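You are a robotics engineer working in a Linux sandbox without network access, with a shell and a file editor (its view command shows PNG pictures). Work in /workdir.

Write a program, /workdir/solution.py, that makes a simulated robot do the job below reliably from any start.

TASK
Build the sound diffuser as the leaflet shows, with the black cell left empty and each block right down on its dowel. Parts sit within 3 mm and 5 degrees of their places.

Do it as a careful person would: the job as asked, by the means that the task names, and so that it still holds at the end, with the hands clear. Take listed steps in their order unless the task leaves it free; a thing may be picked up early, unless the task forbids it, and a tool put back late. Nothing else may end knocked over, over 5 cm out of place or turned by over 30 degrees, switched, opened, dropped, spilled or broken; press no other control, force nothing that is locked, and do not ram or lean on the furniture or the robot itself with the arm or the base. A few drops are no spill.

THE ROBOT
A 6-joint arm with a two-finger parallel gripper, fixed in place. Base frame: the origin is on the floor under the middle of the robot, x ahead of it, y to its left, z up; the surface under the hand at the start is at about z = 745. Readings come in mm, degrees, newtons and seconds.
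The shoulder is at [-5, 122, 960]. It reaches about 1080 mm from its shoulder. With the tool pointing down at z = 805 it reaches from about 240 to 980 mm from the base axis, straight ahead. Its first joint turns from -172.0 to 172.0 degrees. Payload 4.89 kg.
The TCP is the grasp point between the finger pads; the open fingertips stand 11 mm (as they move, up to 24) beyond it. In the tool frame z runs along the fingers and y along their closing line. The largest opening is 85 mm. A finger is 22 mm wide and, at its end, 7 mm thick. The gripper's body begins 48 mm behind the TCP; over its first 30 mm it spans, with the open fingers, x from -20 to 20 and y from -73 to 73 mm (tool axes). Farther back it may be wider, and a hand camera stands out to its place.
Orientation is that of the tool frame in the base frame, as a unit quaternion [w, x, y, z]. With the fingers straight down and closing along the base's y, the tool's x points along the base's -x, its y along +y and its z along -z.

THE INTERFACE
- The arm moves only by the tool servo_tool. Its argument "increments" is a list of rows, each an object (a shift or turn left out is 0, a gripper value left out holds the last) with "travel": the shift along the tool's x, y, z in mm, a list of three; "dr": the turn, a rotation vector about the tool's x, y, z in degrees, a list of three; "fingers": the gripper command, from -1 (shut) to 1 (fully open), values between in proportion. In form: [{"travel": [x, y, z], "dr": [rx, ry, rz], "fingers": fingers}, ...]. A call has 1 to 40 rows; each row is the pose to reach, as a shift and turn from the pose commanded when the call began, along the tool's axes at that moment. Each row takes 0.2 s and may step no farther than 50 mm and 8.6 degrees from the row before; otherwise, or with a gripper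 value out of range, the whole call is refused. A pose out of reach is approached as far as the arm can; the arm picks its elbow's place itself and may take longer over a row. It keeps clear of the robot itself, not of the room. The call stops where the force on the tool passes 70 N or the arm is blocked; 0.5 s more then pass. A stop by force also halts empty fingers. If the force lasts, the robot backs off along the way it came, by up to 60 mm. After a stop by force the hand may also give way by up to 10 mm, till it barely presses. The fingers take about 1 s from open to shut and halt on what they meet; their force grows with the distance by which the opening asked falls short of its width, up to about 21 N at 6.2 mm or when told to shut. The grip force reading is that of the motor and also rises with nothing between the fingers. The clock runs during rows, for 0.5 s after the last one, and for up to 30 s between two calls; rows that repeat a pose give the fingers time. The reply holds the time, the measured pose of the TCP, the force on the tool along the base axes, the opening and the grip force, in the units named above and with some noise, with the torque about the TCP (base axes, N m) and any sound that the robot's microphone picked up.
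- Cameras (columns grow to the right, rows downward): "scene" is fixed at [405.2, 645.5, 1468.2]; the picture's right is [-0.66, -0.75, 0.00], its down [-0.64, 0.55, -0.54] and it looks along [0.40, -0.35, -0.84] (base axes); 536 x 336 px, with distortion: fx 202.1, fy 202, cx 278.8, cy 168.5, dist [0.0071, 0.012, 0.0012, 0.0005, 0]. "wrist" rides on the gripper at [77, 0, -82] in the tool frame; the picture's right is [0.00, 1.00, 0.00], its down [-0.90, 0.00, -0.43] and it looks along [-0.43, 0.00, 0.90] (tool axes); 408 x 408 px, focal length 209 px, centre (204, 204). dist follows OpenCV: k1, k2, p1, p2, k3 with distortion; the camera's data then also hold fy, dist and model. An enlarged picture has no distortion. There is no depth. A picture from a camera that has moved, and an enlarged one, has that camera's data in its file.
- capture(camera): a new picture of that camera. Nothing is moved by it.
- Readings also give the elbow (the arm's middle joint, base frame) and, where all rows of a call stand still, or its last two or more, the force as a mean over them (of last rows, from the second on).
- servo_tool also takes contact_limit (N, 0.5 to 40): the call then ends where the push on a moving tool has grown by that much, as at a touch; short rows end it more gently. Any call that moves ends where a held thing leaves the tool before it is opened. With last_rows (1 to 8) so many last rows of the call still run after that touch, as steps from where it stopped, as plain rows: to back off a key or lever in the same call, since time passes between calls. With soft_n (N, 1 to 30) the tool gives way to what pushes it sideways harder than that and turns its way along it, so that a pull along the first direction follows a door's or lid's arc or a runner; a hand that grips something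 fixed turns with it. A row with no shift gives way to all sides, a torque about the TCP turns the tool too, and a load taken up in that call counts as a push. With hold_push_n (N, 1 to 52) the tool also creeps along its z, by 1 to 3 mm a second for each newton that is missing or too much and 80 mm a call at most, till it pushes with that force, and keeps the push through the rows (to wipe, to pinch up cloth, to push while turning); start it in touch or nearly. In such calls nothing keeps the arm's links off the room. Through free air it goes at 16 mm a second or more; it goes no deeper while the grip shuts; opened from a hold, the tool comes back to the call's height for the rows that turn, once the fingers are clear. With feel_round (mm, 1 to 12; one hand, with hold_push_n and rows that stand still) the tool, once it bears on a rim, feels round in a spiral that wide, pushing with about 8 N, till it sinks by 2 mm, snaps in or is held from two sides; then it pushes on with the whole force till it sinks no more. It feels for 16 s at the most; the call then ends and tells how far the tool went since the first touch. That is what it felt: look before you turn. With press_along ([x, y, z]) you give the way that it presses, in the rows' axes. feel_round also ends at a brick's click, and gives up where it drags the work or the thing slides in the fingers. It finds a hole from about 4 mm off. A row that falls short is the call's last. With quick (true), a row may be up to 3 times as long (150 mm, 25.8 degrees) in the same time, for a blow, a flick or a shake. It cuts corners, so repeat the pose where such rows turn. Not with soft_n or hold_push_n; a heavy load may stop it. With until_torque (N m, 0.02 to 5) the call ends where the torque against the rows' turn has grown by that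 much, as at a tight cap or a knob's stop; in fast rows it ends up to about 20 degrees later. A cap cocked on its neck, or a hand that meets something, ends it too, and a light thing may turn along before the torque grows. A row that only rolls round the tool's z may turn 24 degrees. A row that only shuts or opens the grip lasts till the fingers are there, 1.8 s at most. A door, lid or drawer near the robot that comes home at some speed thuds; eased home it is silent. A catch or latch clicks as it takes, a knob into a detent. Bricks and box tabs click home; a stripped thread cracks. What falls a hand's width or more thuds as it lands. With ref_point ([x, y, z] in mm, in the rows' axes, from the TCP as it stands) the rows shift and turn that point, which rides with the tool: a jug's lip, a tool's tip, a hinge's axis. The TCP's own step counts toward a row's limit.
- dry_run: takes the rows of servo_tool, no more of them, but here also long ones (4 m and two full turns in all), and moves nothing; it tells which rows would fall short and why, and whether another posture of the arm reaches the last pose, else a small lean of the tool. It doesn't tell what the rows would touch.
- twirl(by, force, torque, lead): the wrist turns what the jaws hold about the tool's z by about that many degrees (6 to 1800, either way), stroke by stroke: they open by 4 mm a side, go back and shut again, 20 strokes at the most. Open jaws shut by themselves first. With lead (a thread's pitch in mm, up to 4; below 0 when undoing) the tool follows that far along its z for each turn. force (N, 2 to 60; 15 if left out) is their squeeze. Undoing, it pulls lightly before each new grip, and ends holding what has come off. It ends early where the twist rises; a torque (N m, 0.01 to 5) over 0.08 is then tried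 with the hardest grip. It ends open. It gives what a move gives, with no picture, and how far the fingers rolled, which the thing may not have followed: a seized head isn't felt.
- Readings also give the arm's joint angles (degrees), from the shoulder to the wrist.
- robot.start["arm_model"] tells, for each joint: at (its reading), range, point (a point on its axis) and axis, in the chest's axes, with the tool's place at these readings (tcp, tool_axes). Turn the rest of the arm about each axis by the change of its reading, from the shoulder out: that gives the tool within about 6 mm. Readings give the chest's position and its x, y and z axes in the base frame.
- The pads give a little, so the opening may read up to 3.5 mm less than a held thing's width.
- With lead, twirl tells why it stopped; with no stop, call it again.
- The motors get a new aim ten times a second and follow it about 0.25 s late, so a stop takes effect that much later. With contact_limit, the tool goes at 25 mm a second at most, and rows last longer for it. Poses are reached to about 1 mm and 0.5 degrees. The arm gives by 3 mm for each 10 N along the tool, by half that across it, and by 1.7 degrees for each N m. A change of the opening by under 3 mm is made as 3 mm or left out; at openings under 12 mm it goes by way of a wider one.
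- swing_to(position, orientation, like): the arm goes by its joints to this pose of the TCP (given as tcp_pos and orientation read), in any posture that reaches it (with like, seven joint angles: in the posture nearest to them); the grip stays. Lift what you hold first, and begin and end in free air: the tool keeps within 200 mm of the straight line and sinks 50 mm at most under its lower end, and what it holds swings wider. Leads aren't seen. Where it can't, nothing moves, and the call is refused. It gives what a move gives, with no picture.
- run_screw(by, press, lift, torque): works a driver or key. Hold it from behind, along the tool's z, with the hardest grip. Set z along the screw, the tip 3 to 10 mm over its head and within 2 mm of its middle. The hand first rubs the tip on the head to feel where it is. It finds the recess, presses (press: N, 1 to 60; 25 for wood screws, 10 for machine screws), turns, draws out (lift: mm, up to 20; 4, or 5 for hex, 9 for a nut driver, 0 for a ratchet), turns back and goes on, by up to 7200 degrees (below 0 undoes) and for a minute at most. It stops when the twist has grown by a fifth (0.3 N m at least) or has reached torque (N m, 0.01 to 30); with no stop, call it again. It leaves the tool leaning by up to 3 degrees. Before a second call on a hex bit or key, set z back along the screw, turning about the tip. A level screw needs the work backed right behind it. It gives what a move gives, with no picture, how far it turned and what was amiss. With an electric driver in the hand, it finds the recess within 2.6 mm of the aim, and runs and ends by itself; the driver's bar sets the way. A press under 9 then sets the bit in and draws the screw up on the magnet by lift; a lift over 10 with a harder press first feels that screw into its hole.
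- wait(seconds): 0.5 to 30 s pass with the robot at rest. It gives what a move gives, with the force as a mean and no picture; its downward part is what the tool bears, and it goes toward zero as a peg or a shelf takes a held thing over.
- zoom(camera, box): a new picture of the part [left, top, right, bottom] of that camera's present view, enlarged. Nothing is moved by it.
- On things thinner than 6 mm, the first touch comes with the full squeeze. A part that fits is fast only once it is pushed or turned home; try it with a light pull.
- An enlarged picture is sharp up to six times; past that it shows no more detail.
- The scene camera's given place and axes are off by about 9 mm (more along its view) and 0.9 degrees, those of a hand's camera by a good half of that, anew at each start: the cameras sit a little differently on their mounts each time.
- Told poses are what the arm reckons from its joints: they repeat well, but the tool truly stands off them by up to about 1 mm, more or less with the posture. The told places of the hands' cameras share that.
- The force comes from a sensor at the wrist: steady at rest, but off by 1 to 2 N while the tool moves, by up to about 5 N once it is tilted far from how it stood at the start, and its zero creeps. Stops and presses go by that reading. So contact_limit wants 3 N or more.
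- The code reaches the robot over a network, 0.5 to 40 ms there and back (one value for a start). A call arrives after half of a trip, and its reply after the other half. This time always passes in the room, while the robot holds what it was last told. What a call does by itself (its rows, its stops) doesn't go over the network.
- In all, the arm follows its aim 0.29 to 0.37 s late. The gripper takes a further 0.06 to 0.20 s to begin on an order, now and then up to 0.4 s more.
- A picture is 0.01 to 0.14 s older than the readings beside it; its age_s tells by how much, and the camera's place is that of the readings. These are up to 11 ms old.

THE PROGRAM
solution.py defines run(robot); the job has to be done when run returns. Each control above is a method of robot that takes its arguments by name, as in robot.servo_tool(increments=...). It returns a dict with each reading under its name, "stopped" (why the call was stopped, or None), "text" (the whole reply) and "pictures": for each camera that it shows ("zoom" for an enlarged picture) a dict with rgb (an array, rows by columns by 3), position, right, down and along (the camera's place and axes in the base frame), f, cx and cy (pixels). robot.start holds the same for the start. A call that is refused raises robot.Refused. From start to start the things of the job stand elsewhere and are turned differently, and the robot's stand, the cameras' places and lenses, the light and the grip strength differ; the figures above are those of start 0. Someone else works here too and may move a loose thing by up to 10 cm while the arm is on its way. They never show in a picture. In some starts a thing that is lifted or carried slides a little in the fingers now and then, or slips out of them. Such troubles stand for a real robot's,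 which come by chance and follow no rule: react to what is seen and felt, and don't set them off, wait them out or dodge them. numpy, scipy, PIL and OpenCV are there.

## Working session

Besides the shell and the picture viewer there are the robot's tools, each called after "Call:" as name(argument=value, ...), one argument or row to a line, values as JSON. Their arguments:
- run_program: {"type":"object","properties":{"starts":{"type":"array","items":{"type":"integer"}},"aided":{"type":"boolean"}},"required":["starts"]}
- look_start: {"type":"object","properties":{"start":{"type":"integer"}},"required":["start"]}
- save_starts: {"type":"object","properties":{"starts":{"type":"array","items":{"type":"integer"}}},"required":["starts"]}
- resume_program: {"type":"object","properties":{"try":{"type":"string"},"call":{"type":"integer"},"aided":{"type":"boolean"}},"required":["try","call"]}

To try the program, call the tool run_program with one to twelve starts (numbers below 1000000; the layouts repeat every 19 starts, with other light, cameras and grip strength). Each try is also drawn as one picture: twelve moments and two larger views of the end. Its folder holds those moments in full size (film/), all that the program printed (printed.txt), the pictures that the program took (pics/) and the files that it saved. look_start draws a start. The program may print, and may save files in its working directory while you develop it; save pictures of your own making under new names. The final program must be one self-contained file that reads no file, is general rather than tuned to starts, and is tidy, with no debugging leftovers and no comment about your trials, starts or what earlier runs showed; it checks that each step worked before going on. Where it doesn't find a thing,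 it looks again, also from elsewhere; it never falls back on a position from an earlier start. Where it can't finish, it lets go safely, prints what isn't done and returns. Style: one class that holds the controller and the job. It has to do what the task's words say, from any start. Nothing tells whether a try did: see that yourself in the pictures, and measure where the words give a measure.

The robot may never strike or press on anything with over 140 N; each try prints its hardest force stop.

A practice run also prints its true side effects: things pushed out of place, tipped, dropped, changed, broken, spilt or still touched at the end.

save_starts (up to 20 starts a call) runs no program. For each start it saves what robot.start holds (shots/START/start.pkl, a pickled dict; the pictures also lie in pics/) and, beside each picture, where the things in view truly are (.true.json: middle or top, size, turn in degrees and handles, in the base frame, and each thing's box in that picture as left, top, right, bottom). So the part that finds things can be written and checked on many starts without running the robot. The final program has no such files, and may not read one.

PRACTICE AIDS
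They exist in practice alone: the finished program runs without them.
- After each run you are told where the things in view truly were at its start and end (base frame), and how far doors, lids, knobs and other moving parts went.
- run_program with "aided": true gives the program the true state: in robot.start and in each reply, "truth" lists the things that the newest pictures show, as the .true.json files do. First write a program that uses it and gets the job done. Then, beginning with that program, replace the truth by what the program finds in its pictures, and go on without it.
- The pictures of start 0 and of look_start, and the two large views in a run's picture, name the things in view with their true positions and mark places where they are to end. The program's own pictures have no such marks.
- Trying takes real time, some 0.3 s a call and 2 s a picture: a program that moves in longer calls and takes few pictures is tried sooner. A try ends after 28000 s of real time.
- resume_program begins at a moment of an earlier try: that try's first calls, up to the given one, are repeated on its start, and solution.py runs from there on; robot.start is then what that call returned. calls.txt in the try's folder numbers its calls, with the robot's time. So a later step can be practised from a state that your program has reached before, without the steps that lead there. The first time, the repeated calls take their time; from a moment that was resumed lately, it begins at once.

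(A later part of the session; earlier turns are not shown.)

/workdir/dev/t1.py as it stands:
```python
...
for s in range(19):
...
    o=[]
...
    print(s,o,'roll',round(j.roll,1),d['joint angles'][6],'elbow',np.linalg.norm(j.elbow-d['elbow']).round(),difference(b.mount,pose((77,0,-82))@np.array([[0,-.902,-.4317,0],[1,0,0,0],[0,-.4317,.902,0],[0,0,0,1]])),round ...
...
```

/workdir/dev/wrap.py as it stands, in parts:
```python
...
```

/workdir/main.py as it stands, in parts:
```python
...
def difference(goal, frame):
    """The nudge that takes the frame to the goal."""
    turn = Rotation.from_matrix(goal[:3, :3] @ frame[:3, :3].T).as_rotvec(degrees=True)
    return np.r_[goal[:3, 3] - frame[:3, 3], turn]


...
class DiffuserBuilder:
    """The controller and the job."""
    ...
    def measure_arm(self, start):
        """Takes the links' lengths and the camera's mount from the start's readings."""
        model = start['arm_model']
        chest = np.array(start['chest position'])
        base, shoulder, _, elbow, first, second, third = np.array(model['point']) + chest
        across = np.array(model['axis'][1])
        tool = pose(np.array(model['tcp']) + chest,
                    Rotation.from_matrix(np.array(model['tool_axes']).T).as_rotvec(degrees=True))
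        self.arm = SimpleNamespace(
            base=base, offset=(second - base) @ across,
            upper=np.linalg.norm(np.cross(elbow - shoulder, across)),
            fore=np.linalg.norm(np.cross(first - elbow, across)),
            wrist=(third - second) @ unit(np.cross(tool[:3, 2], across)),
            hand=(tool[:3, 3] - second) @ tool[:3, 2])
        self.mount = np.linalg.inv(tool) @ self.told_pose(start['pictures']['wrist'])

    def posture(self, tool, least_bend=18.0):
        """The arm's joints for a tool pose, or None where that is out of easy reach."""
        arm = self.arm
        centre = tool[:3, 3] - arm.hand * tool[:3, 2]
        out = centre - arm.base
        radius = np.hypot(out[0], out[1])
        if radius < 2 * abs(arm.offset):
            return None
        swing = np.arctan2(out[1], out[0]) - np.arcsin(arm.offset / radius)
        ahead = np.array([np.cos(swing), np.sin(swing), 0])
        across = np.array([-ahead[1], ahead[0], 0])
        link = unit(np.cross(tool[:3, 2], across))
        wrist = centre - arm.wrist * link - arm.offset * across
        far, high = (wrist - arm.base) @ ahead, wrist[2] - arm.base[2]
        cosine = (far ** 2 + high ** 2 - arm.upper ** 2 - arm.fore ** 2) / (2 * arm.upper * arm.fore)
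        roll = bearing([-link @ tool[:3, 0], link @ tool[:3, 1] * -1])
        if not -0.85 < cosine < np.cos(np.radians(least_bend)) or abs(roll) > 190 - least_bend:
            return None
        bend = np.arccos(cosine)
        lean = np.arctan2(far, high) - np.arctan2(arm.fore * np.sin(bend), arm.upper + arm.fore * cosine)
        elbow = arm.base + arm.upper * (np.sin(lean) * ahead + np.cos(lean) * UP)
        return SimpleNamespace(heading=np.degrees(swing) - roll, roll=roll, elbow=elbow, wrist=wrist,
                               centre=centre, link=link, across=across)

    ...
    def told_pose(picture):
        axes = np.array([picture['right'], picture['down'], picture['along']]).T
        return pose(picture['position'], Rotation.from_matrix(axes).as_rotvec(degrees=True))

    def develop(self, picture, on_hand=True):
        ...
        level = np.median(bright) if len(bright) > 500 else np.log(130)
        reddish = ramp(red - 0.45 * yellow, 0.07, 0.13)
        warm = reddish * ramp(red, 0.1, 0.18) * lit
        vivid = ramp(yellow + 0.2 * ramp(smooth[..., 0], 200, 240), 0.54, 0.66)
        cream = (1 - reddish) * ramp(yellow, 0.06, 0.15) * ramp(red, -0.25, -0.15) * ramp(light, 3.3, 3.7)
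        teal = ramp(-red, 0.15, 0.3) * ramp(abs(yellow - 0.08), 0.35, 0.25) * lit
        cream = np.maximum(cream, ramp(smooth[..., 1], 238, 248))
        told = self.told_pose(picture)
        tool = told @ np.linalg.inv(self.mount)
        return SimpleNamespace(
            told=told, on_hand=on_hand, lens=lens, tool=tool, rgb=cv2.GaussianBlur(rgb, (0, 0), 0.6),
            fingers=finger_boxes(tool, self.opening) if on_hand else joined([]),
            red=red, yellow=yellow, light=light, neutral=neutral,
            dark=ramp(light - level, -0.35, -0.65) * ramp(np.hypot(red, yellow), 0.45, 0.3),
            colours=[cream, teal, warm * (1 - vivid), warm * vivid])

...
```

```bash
            screens = joined([fixed] + [block_box(block.kind, block.pose) for block in found])
            frame = self.best_of(view, [pose(point, (0, 0, yaw)) for yaw in range(0, 90, 10)], kind, screens)
            frame, _ = self.fit_block([view], frame, kind, screens, (5, 5, 1e-3, 1e-3, 1e-3, 10))
            match = self.examine(view, frame, kind, screens)
            if match.seen > 0.6 and match.colour > 0.7 and match.bounded > 0.6:
                reach = np.linalg.norm(frame[:3, 3] - eye)
                blur = reach ** 2 / (eye[2] - frame[2, 3]) / view.lens[0, 0] / match.seen ** 2
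                found.append(SimpleNamespace(kind=kind, pose=frame, blur=blur, view=view))
        self.merge(view, found, fixed)

    def merge(self, view, found, fixed):
        screens = [fixed] + [block_box(block.kind, block.pose) for block in found]
        kept = []
        for block in self.loose:
            near = [new for new in found if np.linalg.norm((new.pose - block.pose)[:2, 3]) < 32]
            if near:
                new = near[0]
                found = [other for other in found if other is not new]
                moved = np.linalg.norm((new.pose - block.pose)[:2, 3]) > 3 + 2 * new.blur
                if moved or new.kind != block.kind or new.blur < 1.3 * block.blur:
                    vars(block).update(vars(new))
            else:
                match = self.examine(view, block.pose, block.kind,
                                     joined(screens + [self.loose_boxes([block])]))
                if match.seen > 0.6 and match.colour < 0.45:
                    continue
            kept.append(block)
        self.loose = kept + found

    def missing(self):
        """How many blocks the map still calls for beyond those that are known."""
        return sum(max(0, sum(kind == wanted for cell, wanted in self.pattern.items() if cell not in self.placed)
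                       - sum(block.kind == kind for block in self.loose)) for kind in range(len(LENGTHS)))

    def survey(self, least):
        """Looks over the table round the board, from at least so many places and until no block is missing."""
        places = [(-230, 0, 340, 0), (0, -120, 340, 0), (230, 0, 340, 0), (330, -170, 330, 0),
                  (-330, -170, 330, 0), (-200, 100, 350, 50), (200, 100, 350, -50), (0, -260, 330, 0),
                  (-450, 30, 370, 0), (450, 30, 370, 0), (0, 60, 300, 90)]
        across = self.leaflet.copy()
        across[:3, 3] = self.board[:3, 3]
        for number, (x, y, height, turn) in enumerate(places):
            if number >= least and not self.missing():
                break
            if self.visit(transform(across, (x, y, 0)), height, turn):
                view = self.look()
                self.see_blocks(view)
                self.note_spots(view)
        return not self.missing()

    def note_spots(self, view):
        """Notes places near the board where the view shows bare table."""
        patch = np.array([(x, y, 0) for x in range(-45, 46, 15) for y in range(-45, 46, 15)])
        screens = joined([self.obstacles()])
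        for x, y in itertools.product(range(-360, 361, 40), repeat=2):
            spot = transform(self.board, (x, y, 0))
            if any(np.linalg.norm(spot - known) < 20 for known in self.spots):
                continue
            pixels = self.project(view, spot + patch)[0]
            if (sample(view.neutral, pixels).min() > 0.5 and np.ptp(sample(view.light, pixels)) < 0.45
                    and self.visible(view, spot + patch, screens).all()):
                self.spots.append(spot)

    # ---------------------------------------------------------------- planning grips

    @staticmethod
    def grip_of(kind, depth, lean):
        """The tool's pose in a block's frame, with the fingertips so far below the block's top."""
        dip = 10 * np.cos(np.radians(lean)) + 11.5 * abs(np.sin(np.radians(lean)))
        pinch = tool_pose((0, 0, LENGTHS[kind] / 2 - depth + dip), 0, lean)
        return pinch @ pose((0, 0, 10 - fingertip(WIDTH)))

    def room_beside(self, cell, kind, placed):
        """How deep the fingers can reach beside a block in the cell, for each of the two closing lines."""
        depths = []
        for way in ((1, 0), (0, 1)):
            tops = []
            for side in (-1, 1):
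                other = (cell[0] + side * way[0], cell[1] + side * way[1])
                tops.append(PLATE_TOP + LENGTHS[placed[other]] if other in placed else RIM_TOP)
            depths.append(PLATE_TOP + LENGTHS[kind] - max(tops))
        return depths

    def cell_order(self, kind):
        """The kind's open cells, in an order that leaves each one room for the fingers."""
        def merit(order):
            placed, best, free = dict(self.placed), [], 0
            for cell in order:
                depths = self.room_beside(cell, kind, placed)
                best.append(min(max(depths), 35))
                free += min(depths) > 10
                placed[cell] = kind
            return min(best), sum(best), free

        cells = [cell for cell, wanted in self.pattern.items() if wanted == kind and cell not in self.placed]
        return list(max(itertools.islice(itertools.permutations(cells), 5040), key=merit)) if cells else []

    def entry_height(self, cell):
        """How far above its seat a block clears the dowel and the blocks round the cell."""
        near = [LENGTHS[kind] for other, kind in self.placed.items()
                if abs(np.subtract(other, cell)).max() <= 1]
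        return max(near + [DOWEL_TOP - PLATE_TOP])

    def set_downs(self, load, target, above, least_room=1.8):
        """The poses of the load, a quarter turn apart, in which the hand can set it on the target."""
        obstacles, options = self.obstacles(), []
        now = self.posture(self.aim, 0)
        for quarter in range(4):
            frame = target @ pose(turn=(0, 0, 90 * quarter))
            tool = frame @ np.linalg.inv(load.grip)
            path = [shifted(tool, UP * rise) for rise in (0, above / 2, above)]
            room = min(self.clearance(path, RELEASE, obstacles), self.clearance(path[:1], WIDTH, obstacles))
            if room >= least_room:
                spin = abs(self.posture(tool).heading - now.heading) if now else 0
                options.append((spin - 40 * min(room, 6), quarter))
        return [quarter for _, quarter in sorted(options)]

    def grasps(self, block, depth, lean, obstacles, least_room):
        """The ways to take a standing block with that grip, each with its cost."""
        grip = self.grip_of(block.kind, depth, lean)
        load = SimpleNamespace(kind=block.kind, grip=np.linalg.inv(grip))
        now = self.posture(self.aim, 0)
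        for quarter in range(4):
            tool = block.pose @ pose(turn=(0, 0, 90 * quarter)) @ grip
            joints = self.posture(tool)
            if joints is None or self.clearance([tool], WIDTH, obstacles) < least_room:
                continue
            back = -tool[:3, 2] * (depth + 28)
            path = [shifted(tool, back * share) for share in (0, 0.33, 0.67, 1)]
            lift = self.lift_of(tool, load, obstacles)
            for opening in (60.0, 53.0, 47.0):
                room = self.clearance(path, opening, obstacles)
                if lift and room >= (least_room if opening < 50 else 4):
                    spin = abs(joints.heading - now.heading) if now else 0
                    cost = (abs(lean) - 0.6 * depth + 0.6 * (60 - opening) - 3 * min(room, 6)
                            + spin / 25 + max(0, abs(joints.roll) - 120) / 10)
                    yield SimpleNamespace(block=block, tool=tool, above=path[-1], opening=opening,
                                          load=load, lift=lift, cost=cost)
                    break

    def lift_of(self, tool, load, obstacles):
        """Corner poses that take a gripped block up clear of the others, straight or toward the robot."""
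        rise = self.table + max(LENGTHS) + 20 - lowest(block_box(load.kind, tool @ load.grip))
        first = shifted(tool, UP * 8)
        for top in (self.within_reach(shifted(tool, UP * rise)),
                    shifted(first, -tool[:3, 2] * rise / max(0.5, -tool[2, 2]))):
            if top is not None and self.clearance([first] + self.leg(first, top, 25, False), WIDTH,
                                                  obstacles, load, 12.0) > 1.0:
                return [first, top]
        return None

    def plan_grasp(self, blocks, suits, least_room=1.5, without=()):
        """The best way to take one of the blocks with a grip that suits its goal."""
        if not blocks:
            return None
        kind = blocks[0].kind
        obstacles = [self.obstacles([block, *without]) for block in blocks]
        depths = (32, 26, 19.5, 16) if kind else (22, 17.5, 14)
        for leans in ((0,), (10, -10), (20, -20), (30, -30), (40, -40), (50, -50), (60, -60)):
            options = []
            for lean, depth in itertools.product(leans, depths):
                load = SimpleNamespace(kind=kind, grip=np.linalg.inv(self.grip_of(kind, depth, lean)))
                if depth >= 14 + abs(lean) / 4 and suits(load):
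                    for block, around in zip(blocks, obstacles):
                        options += self.grasps(block, depth, lean, around, least_room)
            if options:
                return min(options, key=lambda option: option.cost)
        return None

    def plan_parking(self, load, away=()):
        """A free spot within easy reach, and the load's pose there."""
        others = [block.pose[:2, 3] for block in self.loose] + list(away)
        scored = []
        for spot in self.spots:
            near = min([np.linalg.norm(spot[:2] - other) for other in others] + [125])
            edge = abs(transform(np.linalg.inv(self.board), spot)[:2]).max() - RIM_OUTER
            card = transform(np.linalg.inv(self.leaflet), spot)[1]
            reach = np.linalg.norm((spot - self.arm.base)[:2])
            if near > 80 and edge > 55 and card < -90 and 420 < reach < 860:
                scored.append((np.linalg.norm((spot - self.tool[:3, 3])[:2]) - 8 * near, spot))
        for _, spot in sorted(scored, key=lambda item: item[0])[:12]:
            for turn in (0, 45):
                target = pose(spot + UP * LENGTHS[load.kind] / 2, (0, 0, bearing(spot - self.arm.base) + turn))
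                for quarter in self.set_downs(load, target, 60, 5.0):
                    return target @ pose(turn=(0, 0, 90 * quarter))
        return None

    # ---------------------------------------------------------------- handling a block

    def pick(self, grasp, suits):
        """Looks at the block from close by, then takes it and lifts it. Tells whether it is held."""
        block = grasp.block
        for _ in range(4):
            if not self.travel(grasp.above, grasp.opening):
                return False
            view = self.look()
            block.blur = np.inf
            self.see_blocks(view)
            if block.view is not view:
                self.loose = [other for other in self.loose if other is not block]
                return False
            grasp = self.plan_grasp([block], suits)
            if grasp is None:
                return False
            if np.linalg.norm(difference(grasp.above, self.aim) * (1, 1, 0.3, 1, 1, 1)) < 12:
                break
        else:
            return False
        if abs(self.opening - grasp.opening) > 2:
            self.set_fingers(grasp.opening)
        path = self.leg(self.aim, grasp.above, 5, False) + self.leg(grasp.above, grasp.tool, 5, False)
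        if self.servo(path, touch=6.0):
            self.set_fingers(0)
            if self.gripping():
                self.loose = [other for other in self.loose if other is not block]
                self.held = self.gripped(grasp)
                path = self.leg(self.aim, grasp.lift[0], 5, False) + self.leg(*grasp.lift, 26)
                self.servo(path)
                return self.still_held()
            self.set_fingers(grasp.opening)
        self.line(grasp.above)
        return False

    def gripping(self):
        return abs(self.opening - WIDTH) < 4

    def gripped(self, grasp):
        """The load as it sits in the hand: the pads have squared it up and centred it."""
        expected = grasp.load.grip
        error = difference(np.linalg.inv(self.tool) @ grasp.tool @ expected, expected)
        return SimpleNamespace(kind=grasp.load.kind, grip=nudged(expected, error * (1, 0, 1, 0, 1, 0)))

    def still_held(self):
        if self.held and not self.gripping():
            self.held = None
        return self.held is not None

    def check_grip(self):
        """Looks at how the block sits in the fingers now."""
        load = self.held
        frame = self.tool @ load.grip
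        view = self.look(transform(frame, (0, 0, LENGTHS[load.kind] / 4)), 62)
        frame, share = self.fit_block([view], view.tool @ load.grip, load.kind, joined([]),
                                      (2, 0.3, 2, 0.2, 2, 0.2), rough=False)
        load.grip = np.linalg.inv(view.tool) @ frame
        return share > 0.6

    def check_board(self):
        view = self.look()
        frame, share = self.fit_board([view], self.board, (0.5, 0.5, 0.05, 1e-3, 1e-3, 0.3), (4, 2, 1))
        if share > 0.5:
            self.board = frame
        return share > 0.5

    def let_go(self, rise):
        self.held = None
        self.set_fingers(RELEASE)
        top = self.within_reach(shifted(self.aim, UP * rise))
        self.line(top)

    def insert(self, cell):
        """Sets the held block down on the cell's dowel. Tells whether it sits there."""
        load = self.held
        entry = self.entry_height(cell) + 9
        quarters = self.set_downs(load, self.seat(cell, load.kind), entry)
        if not quarters:
            return False
        turn = pose(turn=(0, 0, 90 * quarters[0]))

        def tool_for(rise, aside=(0, 0)):
            frame = self.seat(cell, load.kind) @ pose((*aside, rise)) @ turn
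            return frame @ np.linalg.inv(load.grip)

        if not self.travel(tool_for(entry)) or not self.still_held():
            return False
        self.check_grip()
        self.check_board()
        tries = [(0, 0), (0.8, 0), (-0.8, 0), (0, 0.8), (0, -0.8), (0.8, 0.8), (-0.8, -0.8),
                 (0.8, -0.8), (-0.8, 0.8)]
        rise = entry - 2
        for aside in tries:
            step = max(2.5, (rise + 4) / 36)
            path = (self.leg(self.aim, tool_for(rise, aside), 2.5, False)
                    + self.leg(tool_for(rise, aside), tool_for(-4, aside), step, False))
            self.servo(path, touch=5.0)
            if not self.still_held():
                return False
            rise = (self.tool @ load.grip - self.seat(cell, load.kind))[2, 3]
            if rise < 2.0:
                self.placed[cell] = load.kind
                self.let_go(70)
                return self.check_seat(cell)
            rise += 3
            self.line(shifted(self.aim, UP * 3))
        self.line(tool_for(entry))
        return False

    def check_seat(self, cell):
        view = self.look()
        kind = self.placed[cell]
        seat = self.seat(cell, kind)
        screens = joined([self.placed_boxes(cell), self.loose_boxes()])
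        frame, share = self.fit_block([view], seat, kind, screens, (1, 1, 3, 0.1, 0.1, 2), rough=False)
        match = self.examine(view, frame, kind, screens)
        return match.colour > 0.6 and np.linalg.norm(difference(frame, seat)[:3]) < 3

    def park(self, away=()):
        """Stands the held block on a free spot of the table."""
        load = self.held
        target = self.plan_parking(load, away)
        if target is None:
            return False
        if not self.travel(shifted(target, UP * 20) @ np.linalg.inv(load.grip)) or not self.still_held():
            return False
        self.check_grip()
        self.line(shifted(target, UP * 12) @ np.linalg.inv(load.grip))
        self.line(shifted(target, UP * -5) @ np.linalg.inv(load.grip), 2.5, touch=5.0)
        self.loose.append(SimpleNamespace(kind=load.kind, pose=target, blur=9.0, view=None))
        self.held = None
        self.set_fingers(55)
        self.line(shifted(self.aim, -self.aim[:3, 2] * 60))
        return True

    # ---------------------------------------------------------------- the job

    def fill(self, cell):
        """Brings a block of the map's kind to the cell, moving it or its neighbours first if need be."""
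        kind = self.pattern[cell]

        def fits_cell(load):
            return bool(self.set_downs(load, self.seat(cell, kind), self.entry_height(cell) + 9))

        def parks(load):
            return self.plan_parking(load) is not None

        for _ in range(8):
            blocks = [block for block in self.loose if block.kind == kind]
            if not blocks:
                self.survey(1)
                continue
            grasp = self.plan_grasp(blocks, fits_cell)
            if grasp:
                if self.pick(grasp, fits_cell) and self.insert(cell):
                    return True
                if cell in self.placed:
                    return False
            else:
                grasp = self.plan_grasp(blocks, parks) or self.plan_clearing(blocks, parks)
                if grasp is None:
                    return False
                self.pick(grasp, parks)
            if self.still_held() and not self.park([block.pose[:2, 3] for block in blocks]):
                return False
        return False

    def plan_clearing(self, blocks, parks):
        """A way to take up a neighbour that keeps the fingers from one of the blocks."""
        pairs = sorted(((np.linalg.norm((other.pose - block.pose)[:2, 3]), i, j)
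                        for i, block in enumerate(blocks) for j, other in enumerate(self.loose)
                        if other is not block))
        for helps in (True, False):
            for distance, i, j in pairs:
                if distance > 170:
                    break
                other = self.loose[j]
                if helps and not self.plan_grasp([blocks[i]], lambda load: True, without=[other]):
                    continue
                grasp = self.plan_grasp([other], parks)
                if grasp:
                    return grasp
        return None

    def build(self):
        """Does the job. Returns what isn't done, or None."""
        if not self.find_board():
            return 'the board was not found'
        reading = self.find_leaflet()
        if reading is None:
            return "the leaflet's map could not be read"
        if not self.calibrate():
            return 'the board could not be measured'
        self.leaflet = self.leaflet_pose(reading)[0]
        self.survey(3)
        for kind, name in enumerate(NAMES):
            for cell in self.cell_order(kind):
                if not self.fill(cell):
                    return f'the {name} block of cell {cell} is not set'
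        self.visit(self.board[:3, 3], 330)
        return None


def run(robot):
    undone = DiffuserBuilder(robot).build()
    print(f'Not done: {undone}.' if undone else 'The diffuser is built.')
E
cat > dev/wrap.py <<'E'


# ---- practice logging (not part of the final program)
import time as _time, pickle as _pickle, traceback as _tb
_LOG = open('log.txt', 'w', buffering=1)
np.set_printoptions(suppress=True, precision=2, linewidth=200)
_S = SimpleNamespace(t=0.0, calls=0, truth=None, depth=0, reply=None)
def _log(*a): print(f'[{_S.calls:3d} {_S.t:6.1f}]' + ' ' * _S.depth, *a, file=_LOG)
def _p(T): return f'({T[0,3]:.1f},{T[1,3]:.1f},{T[2,3]:.1f} yaw {bearing(T[:3,0]):.1f} tilt {np.degrees(np.arccos(np.clip(T[2,2],-1,1))):.1f})'
def _f(x):
    if isinstance(x, np.ndarray): return _p(x) if x.shape == (4, 4) else str(x) if x.size < 7 else 'arr'
    if isinstance(x, (float, np.floating)): return f'{x:.2f}'
    if isinstance(x, (tuple, list)): return '(' + ','.join(_f(y) for y in x[:6]) + ')'
    if isinstance(x, SimpleNamespace):
        d = vars(x)
        if 'told' in d: return 'view'
        if 'lift' in d: return f'grasp[k{x.block.kind} at {_p(x.block.pose)} tool {_p(x.tool)} open {x.opening} cost {x.cost:.0f}]'
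        if 'kinds' in d: return f'map[{x.kinds.tolist()} doubt {x.doubt:.3f}]'
        return '{' + ','.join(f'{k}={_f(v)}' for k, v in d.items() if k != 'view') + '}'
    if callable(x): return getattr(x, '__name__', 'fn')
    return str(x)
class _Robot:
    def __init__(s, r): s._r = r; s.start = r.start; s.Refused = r.Refused; _S.truth = r.start.get('truth')
    def __getattr__(s, n):
        f = getattr(s._r, n)
        def g(**k):
            r = f(**k); _S.calls += 1; _S.t = r.get('t', _S.t); _S.reply = r
            if r.get('pictures') and r.get('truth') is not None: _S.truth = r['truth']
            snd = [l for l in r['text'].split('\n') if 'sound' in l or 'heard' in l or 'thud' in l]
            if n == 'servo_tool' and (r['stopped'] or snd): _log('stop:', (r['stopped'] or '')[:110], r['tcp_pos'], 'F', r['force'], 'gap', r['finger_gap'], snd or '')
            return r
        return g
def _true(T):
    if not _S.truth: return ''
    t = min(_S.truth, key=lambda t: np.linalg.norm(np.array(t['centre']) - T[:3, 3]))
    return f"true {t['name'].split()[0]} d={np.array(t['centre']) - T[:3,3]} dyaw={(t['yaw'] - bearing(T[:3,0]) + 45) % 90 - 45:.1f} tilt={t['tilt']}"
def _wrap(name, after=None, before=None, quiet=False):
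    if not hasattr(DiffuserBuilder, name): return
    f = getattr(DiffuserBuilder, name)
    def g(self, *a, **k):
        pre = before(self, *a) if before else None
        t0 = _time.process_time(); _S.depth += 1
        try: r = f(self, *a, **k)
        finally: _S.depth -= 1
        if not (quiet and quiet(r)): _log(name, _f(a), '->', _f(r), after(self, r, pre, *a) if after else '', f'cpu {_time.process_time() - t0:.1f}')
        return r
    setattr(DiffuserBuilder, name, g)
for _n in 'spot_board find_board find_leaflet spot_map plan_clearing pick park fill insert stand_up'.split(): _wrap(_n)
_wrap('travel', quiet=bool)
_wrap('plan_grasp')
_wrap('calibrate', lambda s, r, p: f'mount {difference(s.mount_error, np.eye(4))} board {_p(s.board)} black {s.black_cell}')
_wrap('survey', lambda s, r, p, *a: f'leaflet {_p(s.leaflet)} spots {len(s.spots)}\n' + '\n'.join(f'      k{b.kind} {_p(b.pose)} blur {b.blur:.1f} ' + _true0(b.pose) for b in s.loose))
_wrap('see_blocks', lambda s, r, p, v: f'n={len(s.loose)} (was {p}) fresh {sum(b.view is v for b in s.loose)}', lambda s, v: len(s.loose), quiet=lambda r: False)
_wrap('check_grip', lambda s, r, p, *a: (f'change {difference(s.held.grip, p)} ' + _true(s.tool @ s.held.grip)) if s.held else 'lost', lambda s, *a: s.held.grip.copy())
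_wrap('check_board', lambda s, r, p, *a: f'change {difference(s.board, p)[[0,1,2,5]]}', lambda s, *a: s.board.copy())
_wrap('check_seat', lambda s, r, p, c, *a: _true(s.seat(c, s.pattern[c])))
_fit = DiffuserBuilder.fit
def _fit2(self, *a, **k):
    r = _fit(self, *a, **k); _S.fit = r; return r
DiffuserBuilder.fit = _fit2
for _n in ('check_grip', 'check_board', 'check_seat', 'calibrate'):
    def _mk(f):
        def g(self, *a, **k):
            r = f(self, *a, **k); _log('   last fit', _p(_S.fit[0]), f'share {_S.fit[1]:.2f}'); return r
        return g
    setattr(DiffuserBuilder, _n, _mk(getattr(DiffuserBuilder, _n)))
_run = run
def _true0(T):
    keep, _S.truth = _S.truth, _S.truth0
    try: return _true(T)
    finally: _S.truth = keep
def run(robot):
    _S.truth0 = robot.start.get('truth')
    try: _run(_Robot(robot))
    except Exception: _log(_tb.format_exc()); raise
E
cat > dev/mk.sh <<'E'
#!/bin/bash
cd /workdir; cat main.py dev/wrap.py > solution.py; python3 -m py_compile solution.py
E
chmod +x dev/mk.sh; dev/mk.sh
cat > dev/t1.py <<'E'
import sys,pickle,json,time; sys.path.insert(0,'/workdir')
from main import *
np.set_printoptions(suppress=True,precision=2,linewidth=200)
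for s in range(19):
    d=pickle.load(open(f'shots/{s}/start.pkl','rb')); b=DiffuserBuilder(SimpleNamespace(start=d))
    j=b.posture(b.tool); t0=time.time()
    tb=[t for t in json.load(open(f'shots/{s}/pics/000_scene.true.json'))['things'] if 'board' in t['name']][0]
    o=[]
    for n in ('scene','wrist'):
        sc,fr=b.spot_board(b.develop(d['pictures'][n],n=='wrist')); o.append((round(sc,2),None if fr is None else int(np.linalg.norm(fr[:2,3]-tb['centre'][:2]))))
    print(s,o,'roll',round(j.roll,1),d['joint angles'][6],'elbow',np.linalg.norm(j.elbow-d['elbow']).round(),difference(b.mount,pose((77,0,-82))@np.array([[0,-.902,-.4317,0],[1,0,0,0],[0,-.4317,.902,0],[0,0,0,1]])),round(time.time()-t0,1))
print(b.arm); T=tool_pose((600,0,900),-40); print(b.posture(T).roll,b.posture(T).heading)
E
python3 dev/t1.py
```

```text
0 [(0.8, 18), (0.66, 7)] roll -28.0 28.0 elbow 6.0 [ 0.43  0.12  0.53 -0.01 -0.05  0.1 ] 0.8
1 [(0.47, 20), (0.39, 7)] roll -52.4 52.4 elbow 7.0 [-0.09 -0.21  0.32 -0.    0.09 -0.01] 0.8
2 [(0.67, 17), (0.34, 21)] roll -39.5 39.5 elbow 7.0 [ 0.38 -0.28  0.08  0.05  0.09  0.01] 0.8
3 [(0.89, 12), (0.63, 8)] roll 11.0 -11.0 elbow 7.0 [ 0.06 -0.47  0.45 -0.05  0.12 -0.09] 0.8
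4 [(0.59, 9), (0.73, 1)] roll -15.0 15.0 elbow 7.0 [-0.23  0.03  0.77  0.04  0.06 -0.08] 0.8
5 [(0.71, 7), (0.22, 3)] roll -12.9 13.0 elbow 7.0 [-0.19  0.37  0.4   0.06  0.19  0.02] 0.8
6 [(0.79, 9), (0.69, 7)] roll 50.6 -50.5 elbow 7.0 [-0.12  0.16  0.08  0.08  0.05 -0.04] 0.8
7 [(0.46, 18), (0.64, 8)] roll -24.2 24.2 elbow 7.0 [-0.04  0.18  0.45 -0.03  0.09  0.02] 0.8
8 [(0.81, 16), (0.42, 4)] roll 43.0 -43.0 elbow 7.0 [0.32 0.38 0.32 0.04 0.08 0.03] 0.8
9 [(0.39, 4), (0.68, 6)] roll -32.2 32.2 elbow 7.0 [-0.3  -0.2   0.31  0.05  0.16 -0.05] 0.8
10 [(0.33, 10), (0.71, 6)] roll -29.9 30.0 elbow 7.0 [ 0.08  0.2   0.48  0.02  0.01 -0.02] 0.8
11 [(0.65, 12), (0.52, 12)] roll -35.0 35.0 elbow 7.0 [-0.89  0.35  2.01 -0.02  0.07  0.03] 0.8
12 [(0.82, 20), (0.09, 14)] roll 30.7 -30.7 elbow 7.0 [-0.48  0.42  0.22 -0.04  0.06  0.  ] 0.8
13 [(0.71, 8), (0.64, 10)] roll -35.4 35.4 elbow 7.0 [ 0.21  0.3   0.51 -0.09  0.08 -0.06] 0.8
14 [(0.56, 18), (0.15, 2)] roll 26.5 -26.5 elbow 7.0 [ 0.2   0.37  0.21 -0.03  0.14  0.05] 0.8
15 [(0.6, 14), (0.13, 212)] roll -9.7 9.7 elbow 6.0 [-0.19 -0.24  0.22  0.07  0.06 -0.02] 0.8
16 [(0.65, 13), (0.08, 738)] roll 16.0 -16.0 elbow 7.0 [-2.36 -0.21  5.04 -0.01 -0.06  0.06] 0.7
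17 [(0.59, 1), (0.61, 11)] roll -24.5 24.5 elbow 7.0 [ 0.02 -0.26  0.42 -0.06  0.11  0.03] 0.6
18 [(0.69, 6), (0.21, 49)] roll -48.2 48.3 elbow 7.0 [ 0.5  -0.05  0.6  -0.13  0.04  0.01] 0.6
namespace(base=array([ 60.1,   0. , 960. ]), offset=np.float64(134.00881), upper=np.float64(425.0565927575474), fore=np.float64(391.95040289565264), wrist=np.float64(99.9837765070521), hand=np.float64(242.0198558958633))
-25.62836023946113 11.256720478922263
```

```bash
cd /workdir; python3 - <<'E'
s=open('main.py').read()
s=s.replace("link @ tool[:3, 1] * -1])","link @ tool[:3, 1]])")
s=s.replace("self.mount = np.linalg.inv(tool) @ self.told_pose(start['pictures']['wrist'])","self.mount = np.linalg.inv(self.tool) @ self.told_pose(start['pictures']['wrist'])")
s=s.replace("        tool = told @ np.linalg.inv(self.mount)\n","        tool = self.tool\n")
open('main.py','w').write(s)
w=open('dev/wrap.py').read()
w=w.replace("_fit = DiffuserBuilder.fit\n","""_wrap('look', lambda s, r, p, *a: f'mount drift {difference(np.linalg.inv(r.tool) @ r.told, s.mount)}')
_fit = DiffuserBuilder.fit
""")
open('dev/wrap.py','w').write(w)
E
python3 dev/t1.py | cut -c1-140 | sed -n '1,4p;12p;17p;21p'; dev/mk.sh
```

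```text
0 [(0.8, 18), (0.66, 7)] roll 28.0 28.0 elbow 6.0 [ 0.3   0.    0.4  -0.03 -0.02  0.1 ] 0.8
1 [(0.47, 20), (0.39, 7)] roll 52.4 52.4 elbow 7.0 [ 0.04 -0.22  0.05  0.03  0.15 -0.05] 0.8
2 [(0.67, 17), (0.34, 21)] roll 39.5 39.5 elbow 7.0 [ 0.14 -0.2   0.35  0.1   0.12  0.01] 0.8
3 [(0.89, 12), (0.63, 8)] roll -11.0 -11.0 elbow 7.0 [ 0.3  -0.6   0.4  -0.05  0.16 -0.11] 0.8
11 [(0.65, 12), (0.52, 12)] roll 35.0 35.0 elbow 7.0 [-1.    0.2   2.   -0.02  0.08 -0.01] 0.8
16 [(0.65, 13), (0.08, 738)] roll -16.0 -16.0 elbow 7.0 [-2.3  -0.2   4.8  -0.02 -0.03  0.08] 0.8
25.62836023946113 -40.0
```

Call:
run_program(
  starts=[1],
  aided=true,
)

```text
start 1: the program ran to its end; ended at 862 s after 413 calls; force stops 0; side effects: none; picture: runs/008_start1/film.png
truly, at the start (base frame, mm): diffuser board middle [571.0, 265.0, 759.0], turned 1.0 degrees; short diffuser block middle [553.0, 408.0, 760.0], turned 65.0 degrees; short diffuser block middle [577.0, 119.0, 760.0], turned -87.0 degrees; medium diffuser block middle [704.0, 424.0, 771.0], turned -73.0 degrees; short diffuser block middle [684.0, 100.0, 760.0], turned -90.0 degrees; long diffuser block middle [744.0, 361.0, 782.0], turned -93.0 degrees; short diffuser block middle [751.0, 121.0, 760.0], turned -104.0 degrees; long diffuser block middle [575.0, 497.0, 782.0], turned -107.0 degrees; medium diffuser block middle [522.0, 60.0, 771.0], turned 178.0 degrees; medium diffuser block middle [649.0, 522.0, 771.0], turned -102.0 degrees; longest diffuser block middle [668.0, -10.0, 793.0], turned -107.0 degrees; medium diffuser block middle [725.0, 514.0, 771.0], turned -81.0 degrees; longest diffuser block middle [626.0, 56.0, 793.0], turned -88.0 degrees; long diffuser block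 middle [554.0, 593.0, 782.0], turned -68.0 degrees; long diffuser block middle [573.0, -6.0, 782.0], turned 15.0 degrees; longest diffuser block middle [663.0, 613.0, 793.0], turned -59.0 degrees
truly, at the end (base frame, mm): diffuser board middle [570.0, 264.0, 759.0], turned 2.0 degrees; short diffuser block middle [589.0, 326.0, 775.0], turned 1.0 degrees; short diffuser block middle [551.0, 243.0, 775.0], turned -89.0 degrees; medium diffuser block middle [631.0, 286.0, 786.0], turned 2.0 degrees; short diffuser block middle [507.0, 324.0, 775.0], turned -88.0 degrees; long diffuser block middle [510.0, 242.0, 797.0], turned -88.0 degrees; short diffuser block middle [551.0, 202.0, 775.0], turned -178.0 degrees; long diffuser block middle [632.0, 246.0, 797.0], turned -179.0 degrees; medium diffuser block middle [592.0, 203.0, 786.0], turned -89.0 degrees; medium diffuser block middle [630.0, 327.0, 786.0], turned -89.0 degrees; longest diffuser block middle [508.0, 283.0, 808.0], turned -88.0 degrees; medium diffuser block middle [590.0, 285.0, 786.0], turned 2.0 degrees; longest diffuser block middle [651.0, 118.0, 765.0], turned 51.0 degrees; long diffuser block middle [633.0, 205.0, 797.0], turned -179.0 degrees; long diffuser block middle [548.0, 325.0, 797.0], turned 2.0 degrees; longest diffuser block middle [549.0, 284.0, 808.0], turned 1.0 degrees
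Not done: the longest block of cell (2, 1) is not set.
```

```bash
cd /workdir; d=$(ls -d runs/*_start1 | tail -1); wc -l $d/log.txt; cut -c1-210 $d/log.txt | head -75
```

```text
576 runs/008_start1/log.txt
[  0    0.0]  spot_board (view) -> (0.47,(585.0,280.0,745.0 yaw 5.0 tilt 0.0))  cpu 0.2
[  0    0.0]  spot_board (view) -> (0.39,(565.0,260.0,745.0 yaw 0.0 tilt 0.0))  cpu 0.3
[  2    4.1]  look () -> view mount drift [ 0.24  0.23  0.32 -0.05 -0.05  0.06] cpu 0.0
[  2    4.1]  spot_board (view) -> (0.71,(570.0,265.0,745.0 yaw 0.0 tilt 0.0))  cpu 0.3
[  2    4.1] find_board () -> True  cpu 0.9
[  4    5.9]  look () -> view mount drift [ 0.17  0.21  0.4   0.05 -0.03  0.04] cpu 0.0
[  4    5.9]  spot_map (view) -> map[[[2, 1, 0, -1], [2, 3, 0, 2], [1, 1, 3, 3], [1, 0, 2, 0]] doubt 0.015]  cpu 0.0
[  5    5.9]  look ([850.64 174.88 803.02],130) -> view mount drift [ 0.19  0.21  0.5   0.05 -0.03  0.04] cpu 0.0
[  5    5.9]  spot_map (view) -> map[[[2, 1, 0, -1], [2, 3, 0, 2], [1, 1, 3, 3], [1, 0, 2, 0]] doubt 0.009]  cpu 0.0
[  5    5.9] find_leaflet () -> map[[[2, 1, 0, -1], [2, 3, 0, 2], [1, 1, 3, 3], [1, 0, 2, 0]] doubt 0.009]  cpu 0.1
[  7   11.2]  look ([568.13 260.77 760.  ],150) -> view mount drift [-0.26  0.72  0.13  0.03 -0.02  0.08] cpu 0.0
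[  9   13.8]  look ([568.13 260.77 760.  ],150) -> view mount drift [-0.23  0.53  0.3  -0.03 -0.03  0.07] cpu 0.0
[ 11   16.6]  look ([568.13 260.77 760.  ],150) -> view mount drift [-0.1   0.7   0.35 -0.02 -0.03  0.15] cpu 0.0
[ 13   19.2]  look ([568.13 260.77 760.  ],150) -> view mount drift [-0.08 -0.04 -0.15 -0.05  0.03 -0.03] cpu 0.0
[ 15   21.6]  look ([568.13 260.77 760.  ],150) -> view mount drift [ 0.29  0.57  0.14 -0.02 -0.02  0.03] cpu 0.0
[ 17   24.4]  look ([568.13 260.77 760.  ],150) -> view mount drift [ 0.28  0.12  0.44  0.03 -0.09  0.12] cpu 0.0
[ 19   27.4]  look ([568.13 260.77 760.  ],150) -> view mount drift [-0.36 -0.09  0.35 -0.03 -0.02  0.08] cpu 0.0
[ 21   30.2]  look ([568.13 260.77 760.  ],150) -> view mount drift [-0.69 -0.06  0.26 -0.08 -0.04  0.14] cpu 0.0
[ 21   30.2] calibrate () -> True mount [ 2.87 -2.71  5.55 -0.26 -0.02 -0.55] board (569.8,263.9,746.2 yaw 1.3 tilt 0.0) black (0, 0) cpu 0.6
[ 21   30.2]    last fit (569.8,263.9,746.2 yaw 1.3 tilt 0.0) share 0.93
[ 23   35.8]  look () -> view mount drift [ 0.45  0.27 -0.03  0.09 -0.04  0.03] cpu 0.0
[ 23   35.8]  see_blocks (view) -> None n=8 (was 0) fresh 8 cpu 0.3
[ 25   39.0]  look () -> view mount drift [ 0.24  0.32  0.15 -0.   -0.05 -0.06] cpu 0.0
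[ 25   39.0]  see_blocks (view) -> None n=15 (was 8) fresh 7 cpu 0.4
[ 27   42.3]  look () -> view mount drift [ 0.18 -0.05  0.24 -0.02 -0.05  0.05] cpu 0.0
[ 27   42.3]  see_blocks (view) -> None n=18 (was 15) fresh 7 cpu 0.6
[ 27   42.3] survey (3) -> True leaflet (807.7,307.9,746.2 yaw -86.8 tilt 0.0) spots 88
      k0 (552.7,406.0,761.2 yaw 63.5 tilt 0.0) blur 2.0 true short d=[ 0.27  2.   -1.19] dyaw=1.5 tilt=0
      k2 (574.3,495.8,783.2 yaw -14.3 tilt 0.0) blur 2.0 true long d=[ 0.68  1.22 -1.19] dyaw=-2.7 tilt=0
      k2 (553.1,591.3,783.2 yaw 21.0 tilt 0.0) blur 2.3 true long d=[ 0.94  1.67 -1.19] dyaw=1.0 tilt=0
      k1 (647.8,519.6,772.2 yaw 78.6 tilt 0.0) blur 2.4 true medium d=[ 1.2   2.42 -1.19] dyaw=-0.6 tilt=0
      k1 (702.9,421.8,772.2 yaw 16.7 tilt 0.0) blur 2.5 true medium d=[ 1.14  2.25 -1.19] dyaw=0.3 tilt=0
      k1 (723.8,511.6,772.2 yaw 8.8 tilt 0.0) blur 2.8 true medium d=[ 1.2   2.38 -1.19] dyaw=0.2 tilt=0
      k3 (661.9,610.8,794.2 yaw 33.0 tilt 0.0) blur 2.8 true longest d=[ 1.12  2.23 -1.19] dyaw=-2.0 tilt=0
      k2 (742.9,359.2,783.2 yaw -4.9 tilt 0.0) blur 2.8 true long d=[ 1.12  1.82 -1.19] dyaw=1.9 tilt=0
      k0 (241.4,224.3,761.2 yaw 1.3 tilt 0.0) blur 2.1 true medium d=[ 280.64 -164.32    9.81] dyaw=-3.3 tilt=0
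      k0 (194.9,225.0,761.2 yaw 90.5 tilt 0.0) blur 3.1 true medium d=[ 327.11 -164.95    9.81] dyaw=-2.5 tilt=0
      k1 (520.8,58.6,772.2 yaw -2.2 tilt 0.0) blur 1.9 true medium d=[ 1.17  1.38 -1.19] dyaw=0.2 tilt=0
      k0 (575.7,118.6,761.2 yaw 4.0 tilt 0.0) blur 2.2 true short d=[ 1.32  0.39 -1.19] dyaw=-1.0 tilt=0
      k2 (571.3,-7.1,783.2 yaw 14.7 tilt 0.0) blur 2.0 true long d=[ 1.72  1.14 -1.19] dyaw=0.3 tilt=0
      k0 (682.5,97.3,761.2 yaw -0.8 tilt 0.0) blur 3.4 true short d=[ 1.52  2.7  -1.19] dyaw=0.8 tilt=0
      k0 (749.4,119.5,761.2 yaw 76.6 tilt 0.0) blur 3.0 true short d=[ 1.65  1.54 -1.19] dyaw=-0.6 tilt=0
      k3 (633.0,55.5,794.2 yaw -1.3 tilt 0.0) blur 2.1 true longest d=[-7.    0.54 -1.19] dyaw=3.3 tilt=0
      k3 (676.9,-13.6,794.2 yaw 70.1 tilt 0.0) blur 2.4 true longest d=[-8.94  3.62 -1.19] dyaw=2.9 tilt=0
      k0 (967.1,-168.4,761.2 yaw -0.8 tilt 0.0) blur 13.8 true longest d=[-299.08  158.42   31.81] dyaw=-16.2 tilt=0 cpu 1.7
[ 27   42.3]  plan_grasp (({kind=0,pose=(552.7,406.0,761.2 yaw 63.5 tilt 0.0),blur=2.00},{kind=0,pose=(241.4,224.3,761.2 yaw 1.3 tilt 0.0),blur=2.07},{kind=0,pose=(194.9,225.0,761.2 yaw 90.5 tilt 0.0),blur=3.09
[ 29   47.0]   look () -> view mount drift [ 0.17  0.    0.45 -0.01 -0.01  0.06] cpu 0.0
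[ 29   47.0]   see_blocks (view) -> None n=18 (was 18) fresh 4 cpu 0.2
[ 29   47.0]   plan_grasp (({kind=0,pose=(682.9,99.8,761.2 yaw -0.0 tilt 0.0),blur=0.88}),fits_cell) -> grasp[k0 at (682.9,99.8,761.2 yaw -0.0 tilt 0.0) tool (682.9,99.8,781.2 yaw 180.0 tilt 180.0) open 60.0 co
[ 32   54.3]  pick (grasp[k0 at (682.9,99.8,761.2 yaw -0.0 tilt 0.0) tool (682.5,97.3,781.2 yaw 179.2 tilt 180.0) open 60.0 cost -28],fits_cell) -> True  cpu 0.3
[ 34   58.6]    look ([506.62 323.91 805.79],62) -> view mount drift [-0.06  0.21  0.01 -0.03 -0.03  0.06] cpu 0.0
[ 34   58.6]   check_grip () -> True change [-0.58  0.17 -0.18  0.01 -0.25  0.01] true short d=[-0.19 -0.06 -1.47] dyaw=-0.0 tilt=0 cpu 0.0
[ 34   58.6]      last fit (507.2,324.1,798.5 yaw 1.0 tilt 0.4) share 1.00
[ 35   58.6]    look () -> view mount drift [-0.06  0.21  0.01 -0.03 -0.03  0.06] cpu 0.0
[ 35   58.6]   check_board () -> True change [ 0.4  -0.04  0.01  0.27] cpu 0.0
[ 35   58.6]      last fit (570.2,263.8,746.2 yaw 1.5 tilt 0.0) share 0.73
[ 36   61.8]   stop: stopped in row 12: the force on the tool changed by as much as was asked; the commanded pose now lies on the r [507.2, 323.4, 796.4] F [0.4, 0.2, 1.1] gap 40.0 
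[ 39   64.9]    look () -> view mount drift [ 0.25  0.03  0.31 -0.07 -0.07  0.04] cpu 0.0
[ 39   64.9]   check_seat ((0,3)) -> True true short d=[-0.03  0.36 -1.21] dyaw=0.5 tilt=0 cpu 0.0
[ 39   64.9]      last fit (506.7,323.4,776.0 yaw 1.6 tilt 0.0) share 0.97
[ 39   64.9]  insert ((0,3)) -> True  cpu 0.1
[ 39   64.9] fill ((0,3)) -> True  cpu 0.7
[ 39   64.9]  plan_grasp (({kind=0,pose=(552.7,406.0,761.2 yaw 63.5 tilt 0.0),blur=2.00},{kind=0,pose=(241.4,224.3,761.2 yaw 1.3 tilt 0.0),blur=2.07},{kind=0,pose=(194.9,225.0,761.2 yaw 90.5 tilt 0.0),blur=3.09
[ 41   69.5]   look () -> view mount drift [-0.01  0.08  0.25  0.07 -0.03  0.1 ] cpu 0.0
[ 41   69.5]   see_blocks (view) -> None n=17 (was 17) fresh 1 cpu 0.1
[ 41   69.5]   plan_grasp (({kind=0,pose=(750.5,120.7,761.2 yaw 76.2 tilt 0.0),blur=0.88}),fits_cell) -> grasp[k0 at (750.5,120.7,761.2 yaw 76.2 tilt 0.0) tool (750.5,120.7,776.7 yaw 166.2 tilt 180.0) open 60.0
[ 44   76.9]  pick (grasp[k0 at (750.5,120.7,761.2 yaw 76.2 tilt 0.0) tool (750.4,120.6,776.7 yaw 166.1 tilt 180.0) open 60.0 cost -31],fits_cell) -> True  cpu 0.3
[ 44   76.9]  insert ((1,0)) -> False  cpu 0.0
[ 46   82.5]    look ([410.42 261.18 788.09],62) -> view mount drift [-0.24 -0.27  0.43 -0.06 -0.07  0.07] cpu 0.0
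[ 46   82.5]   check_grip () -> True change [-0.88 -0.32  0.29  0.02 -1.01 -0.06] true short d=[ 0.32  0.73 -0.3 ] dyaw=0.3 tilt=0 cpu 0.0
[ 46   82.5]      last fit (410.7,260.3,780.3 yaw -53.3 tilt 1.1) share 0.98
[ 48   85.7]   stop: stopped in row 7: the force on the tool changed by as much as was asked; the commanded pose now lies on the ro [410.1, 261.4, 776.4] F [-0.1, 0.0, 1.0] gap 40.0 
[ 50   88.5]  park (([552.73 406.  ],[241.36 224.32],[194.89 224.95],[574.33 118.49],[750.51 120.71],[ 967.08 -168.42])) -> True  cpu 0.1
[ 50   88.5]  plan_grasp (({kind=0,pose=(552.7,406.0,761.2 yaw 63.5 tilt 0.0),blur=2.00},{kind=0,pose=(241.4,224.3,761.2 yaw 1.3 tilt 0.0),blur=2.07},{kind=0,pose=(194.9,225.0,761.2 yaw 90.5 tilt 0.0),blur=3.09
[ 52   90.0]   look () -> view mount drift [-0.18 -0.11  0.15 -0.11 -0.11  0.01] cpu 0.0
```

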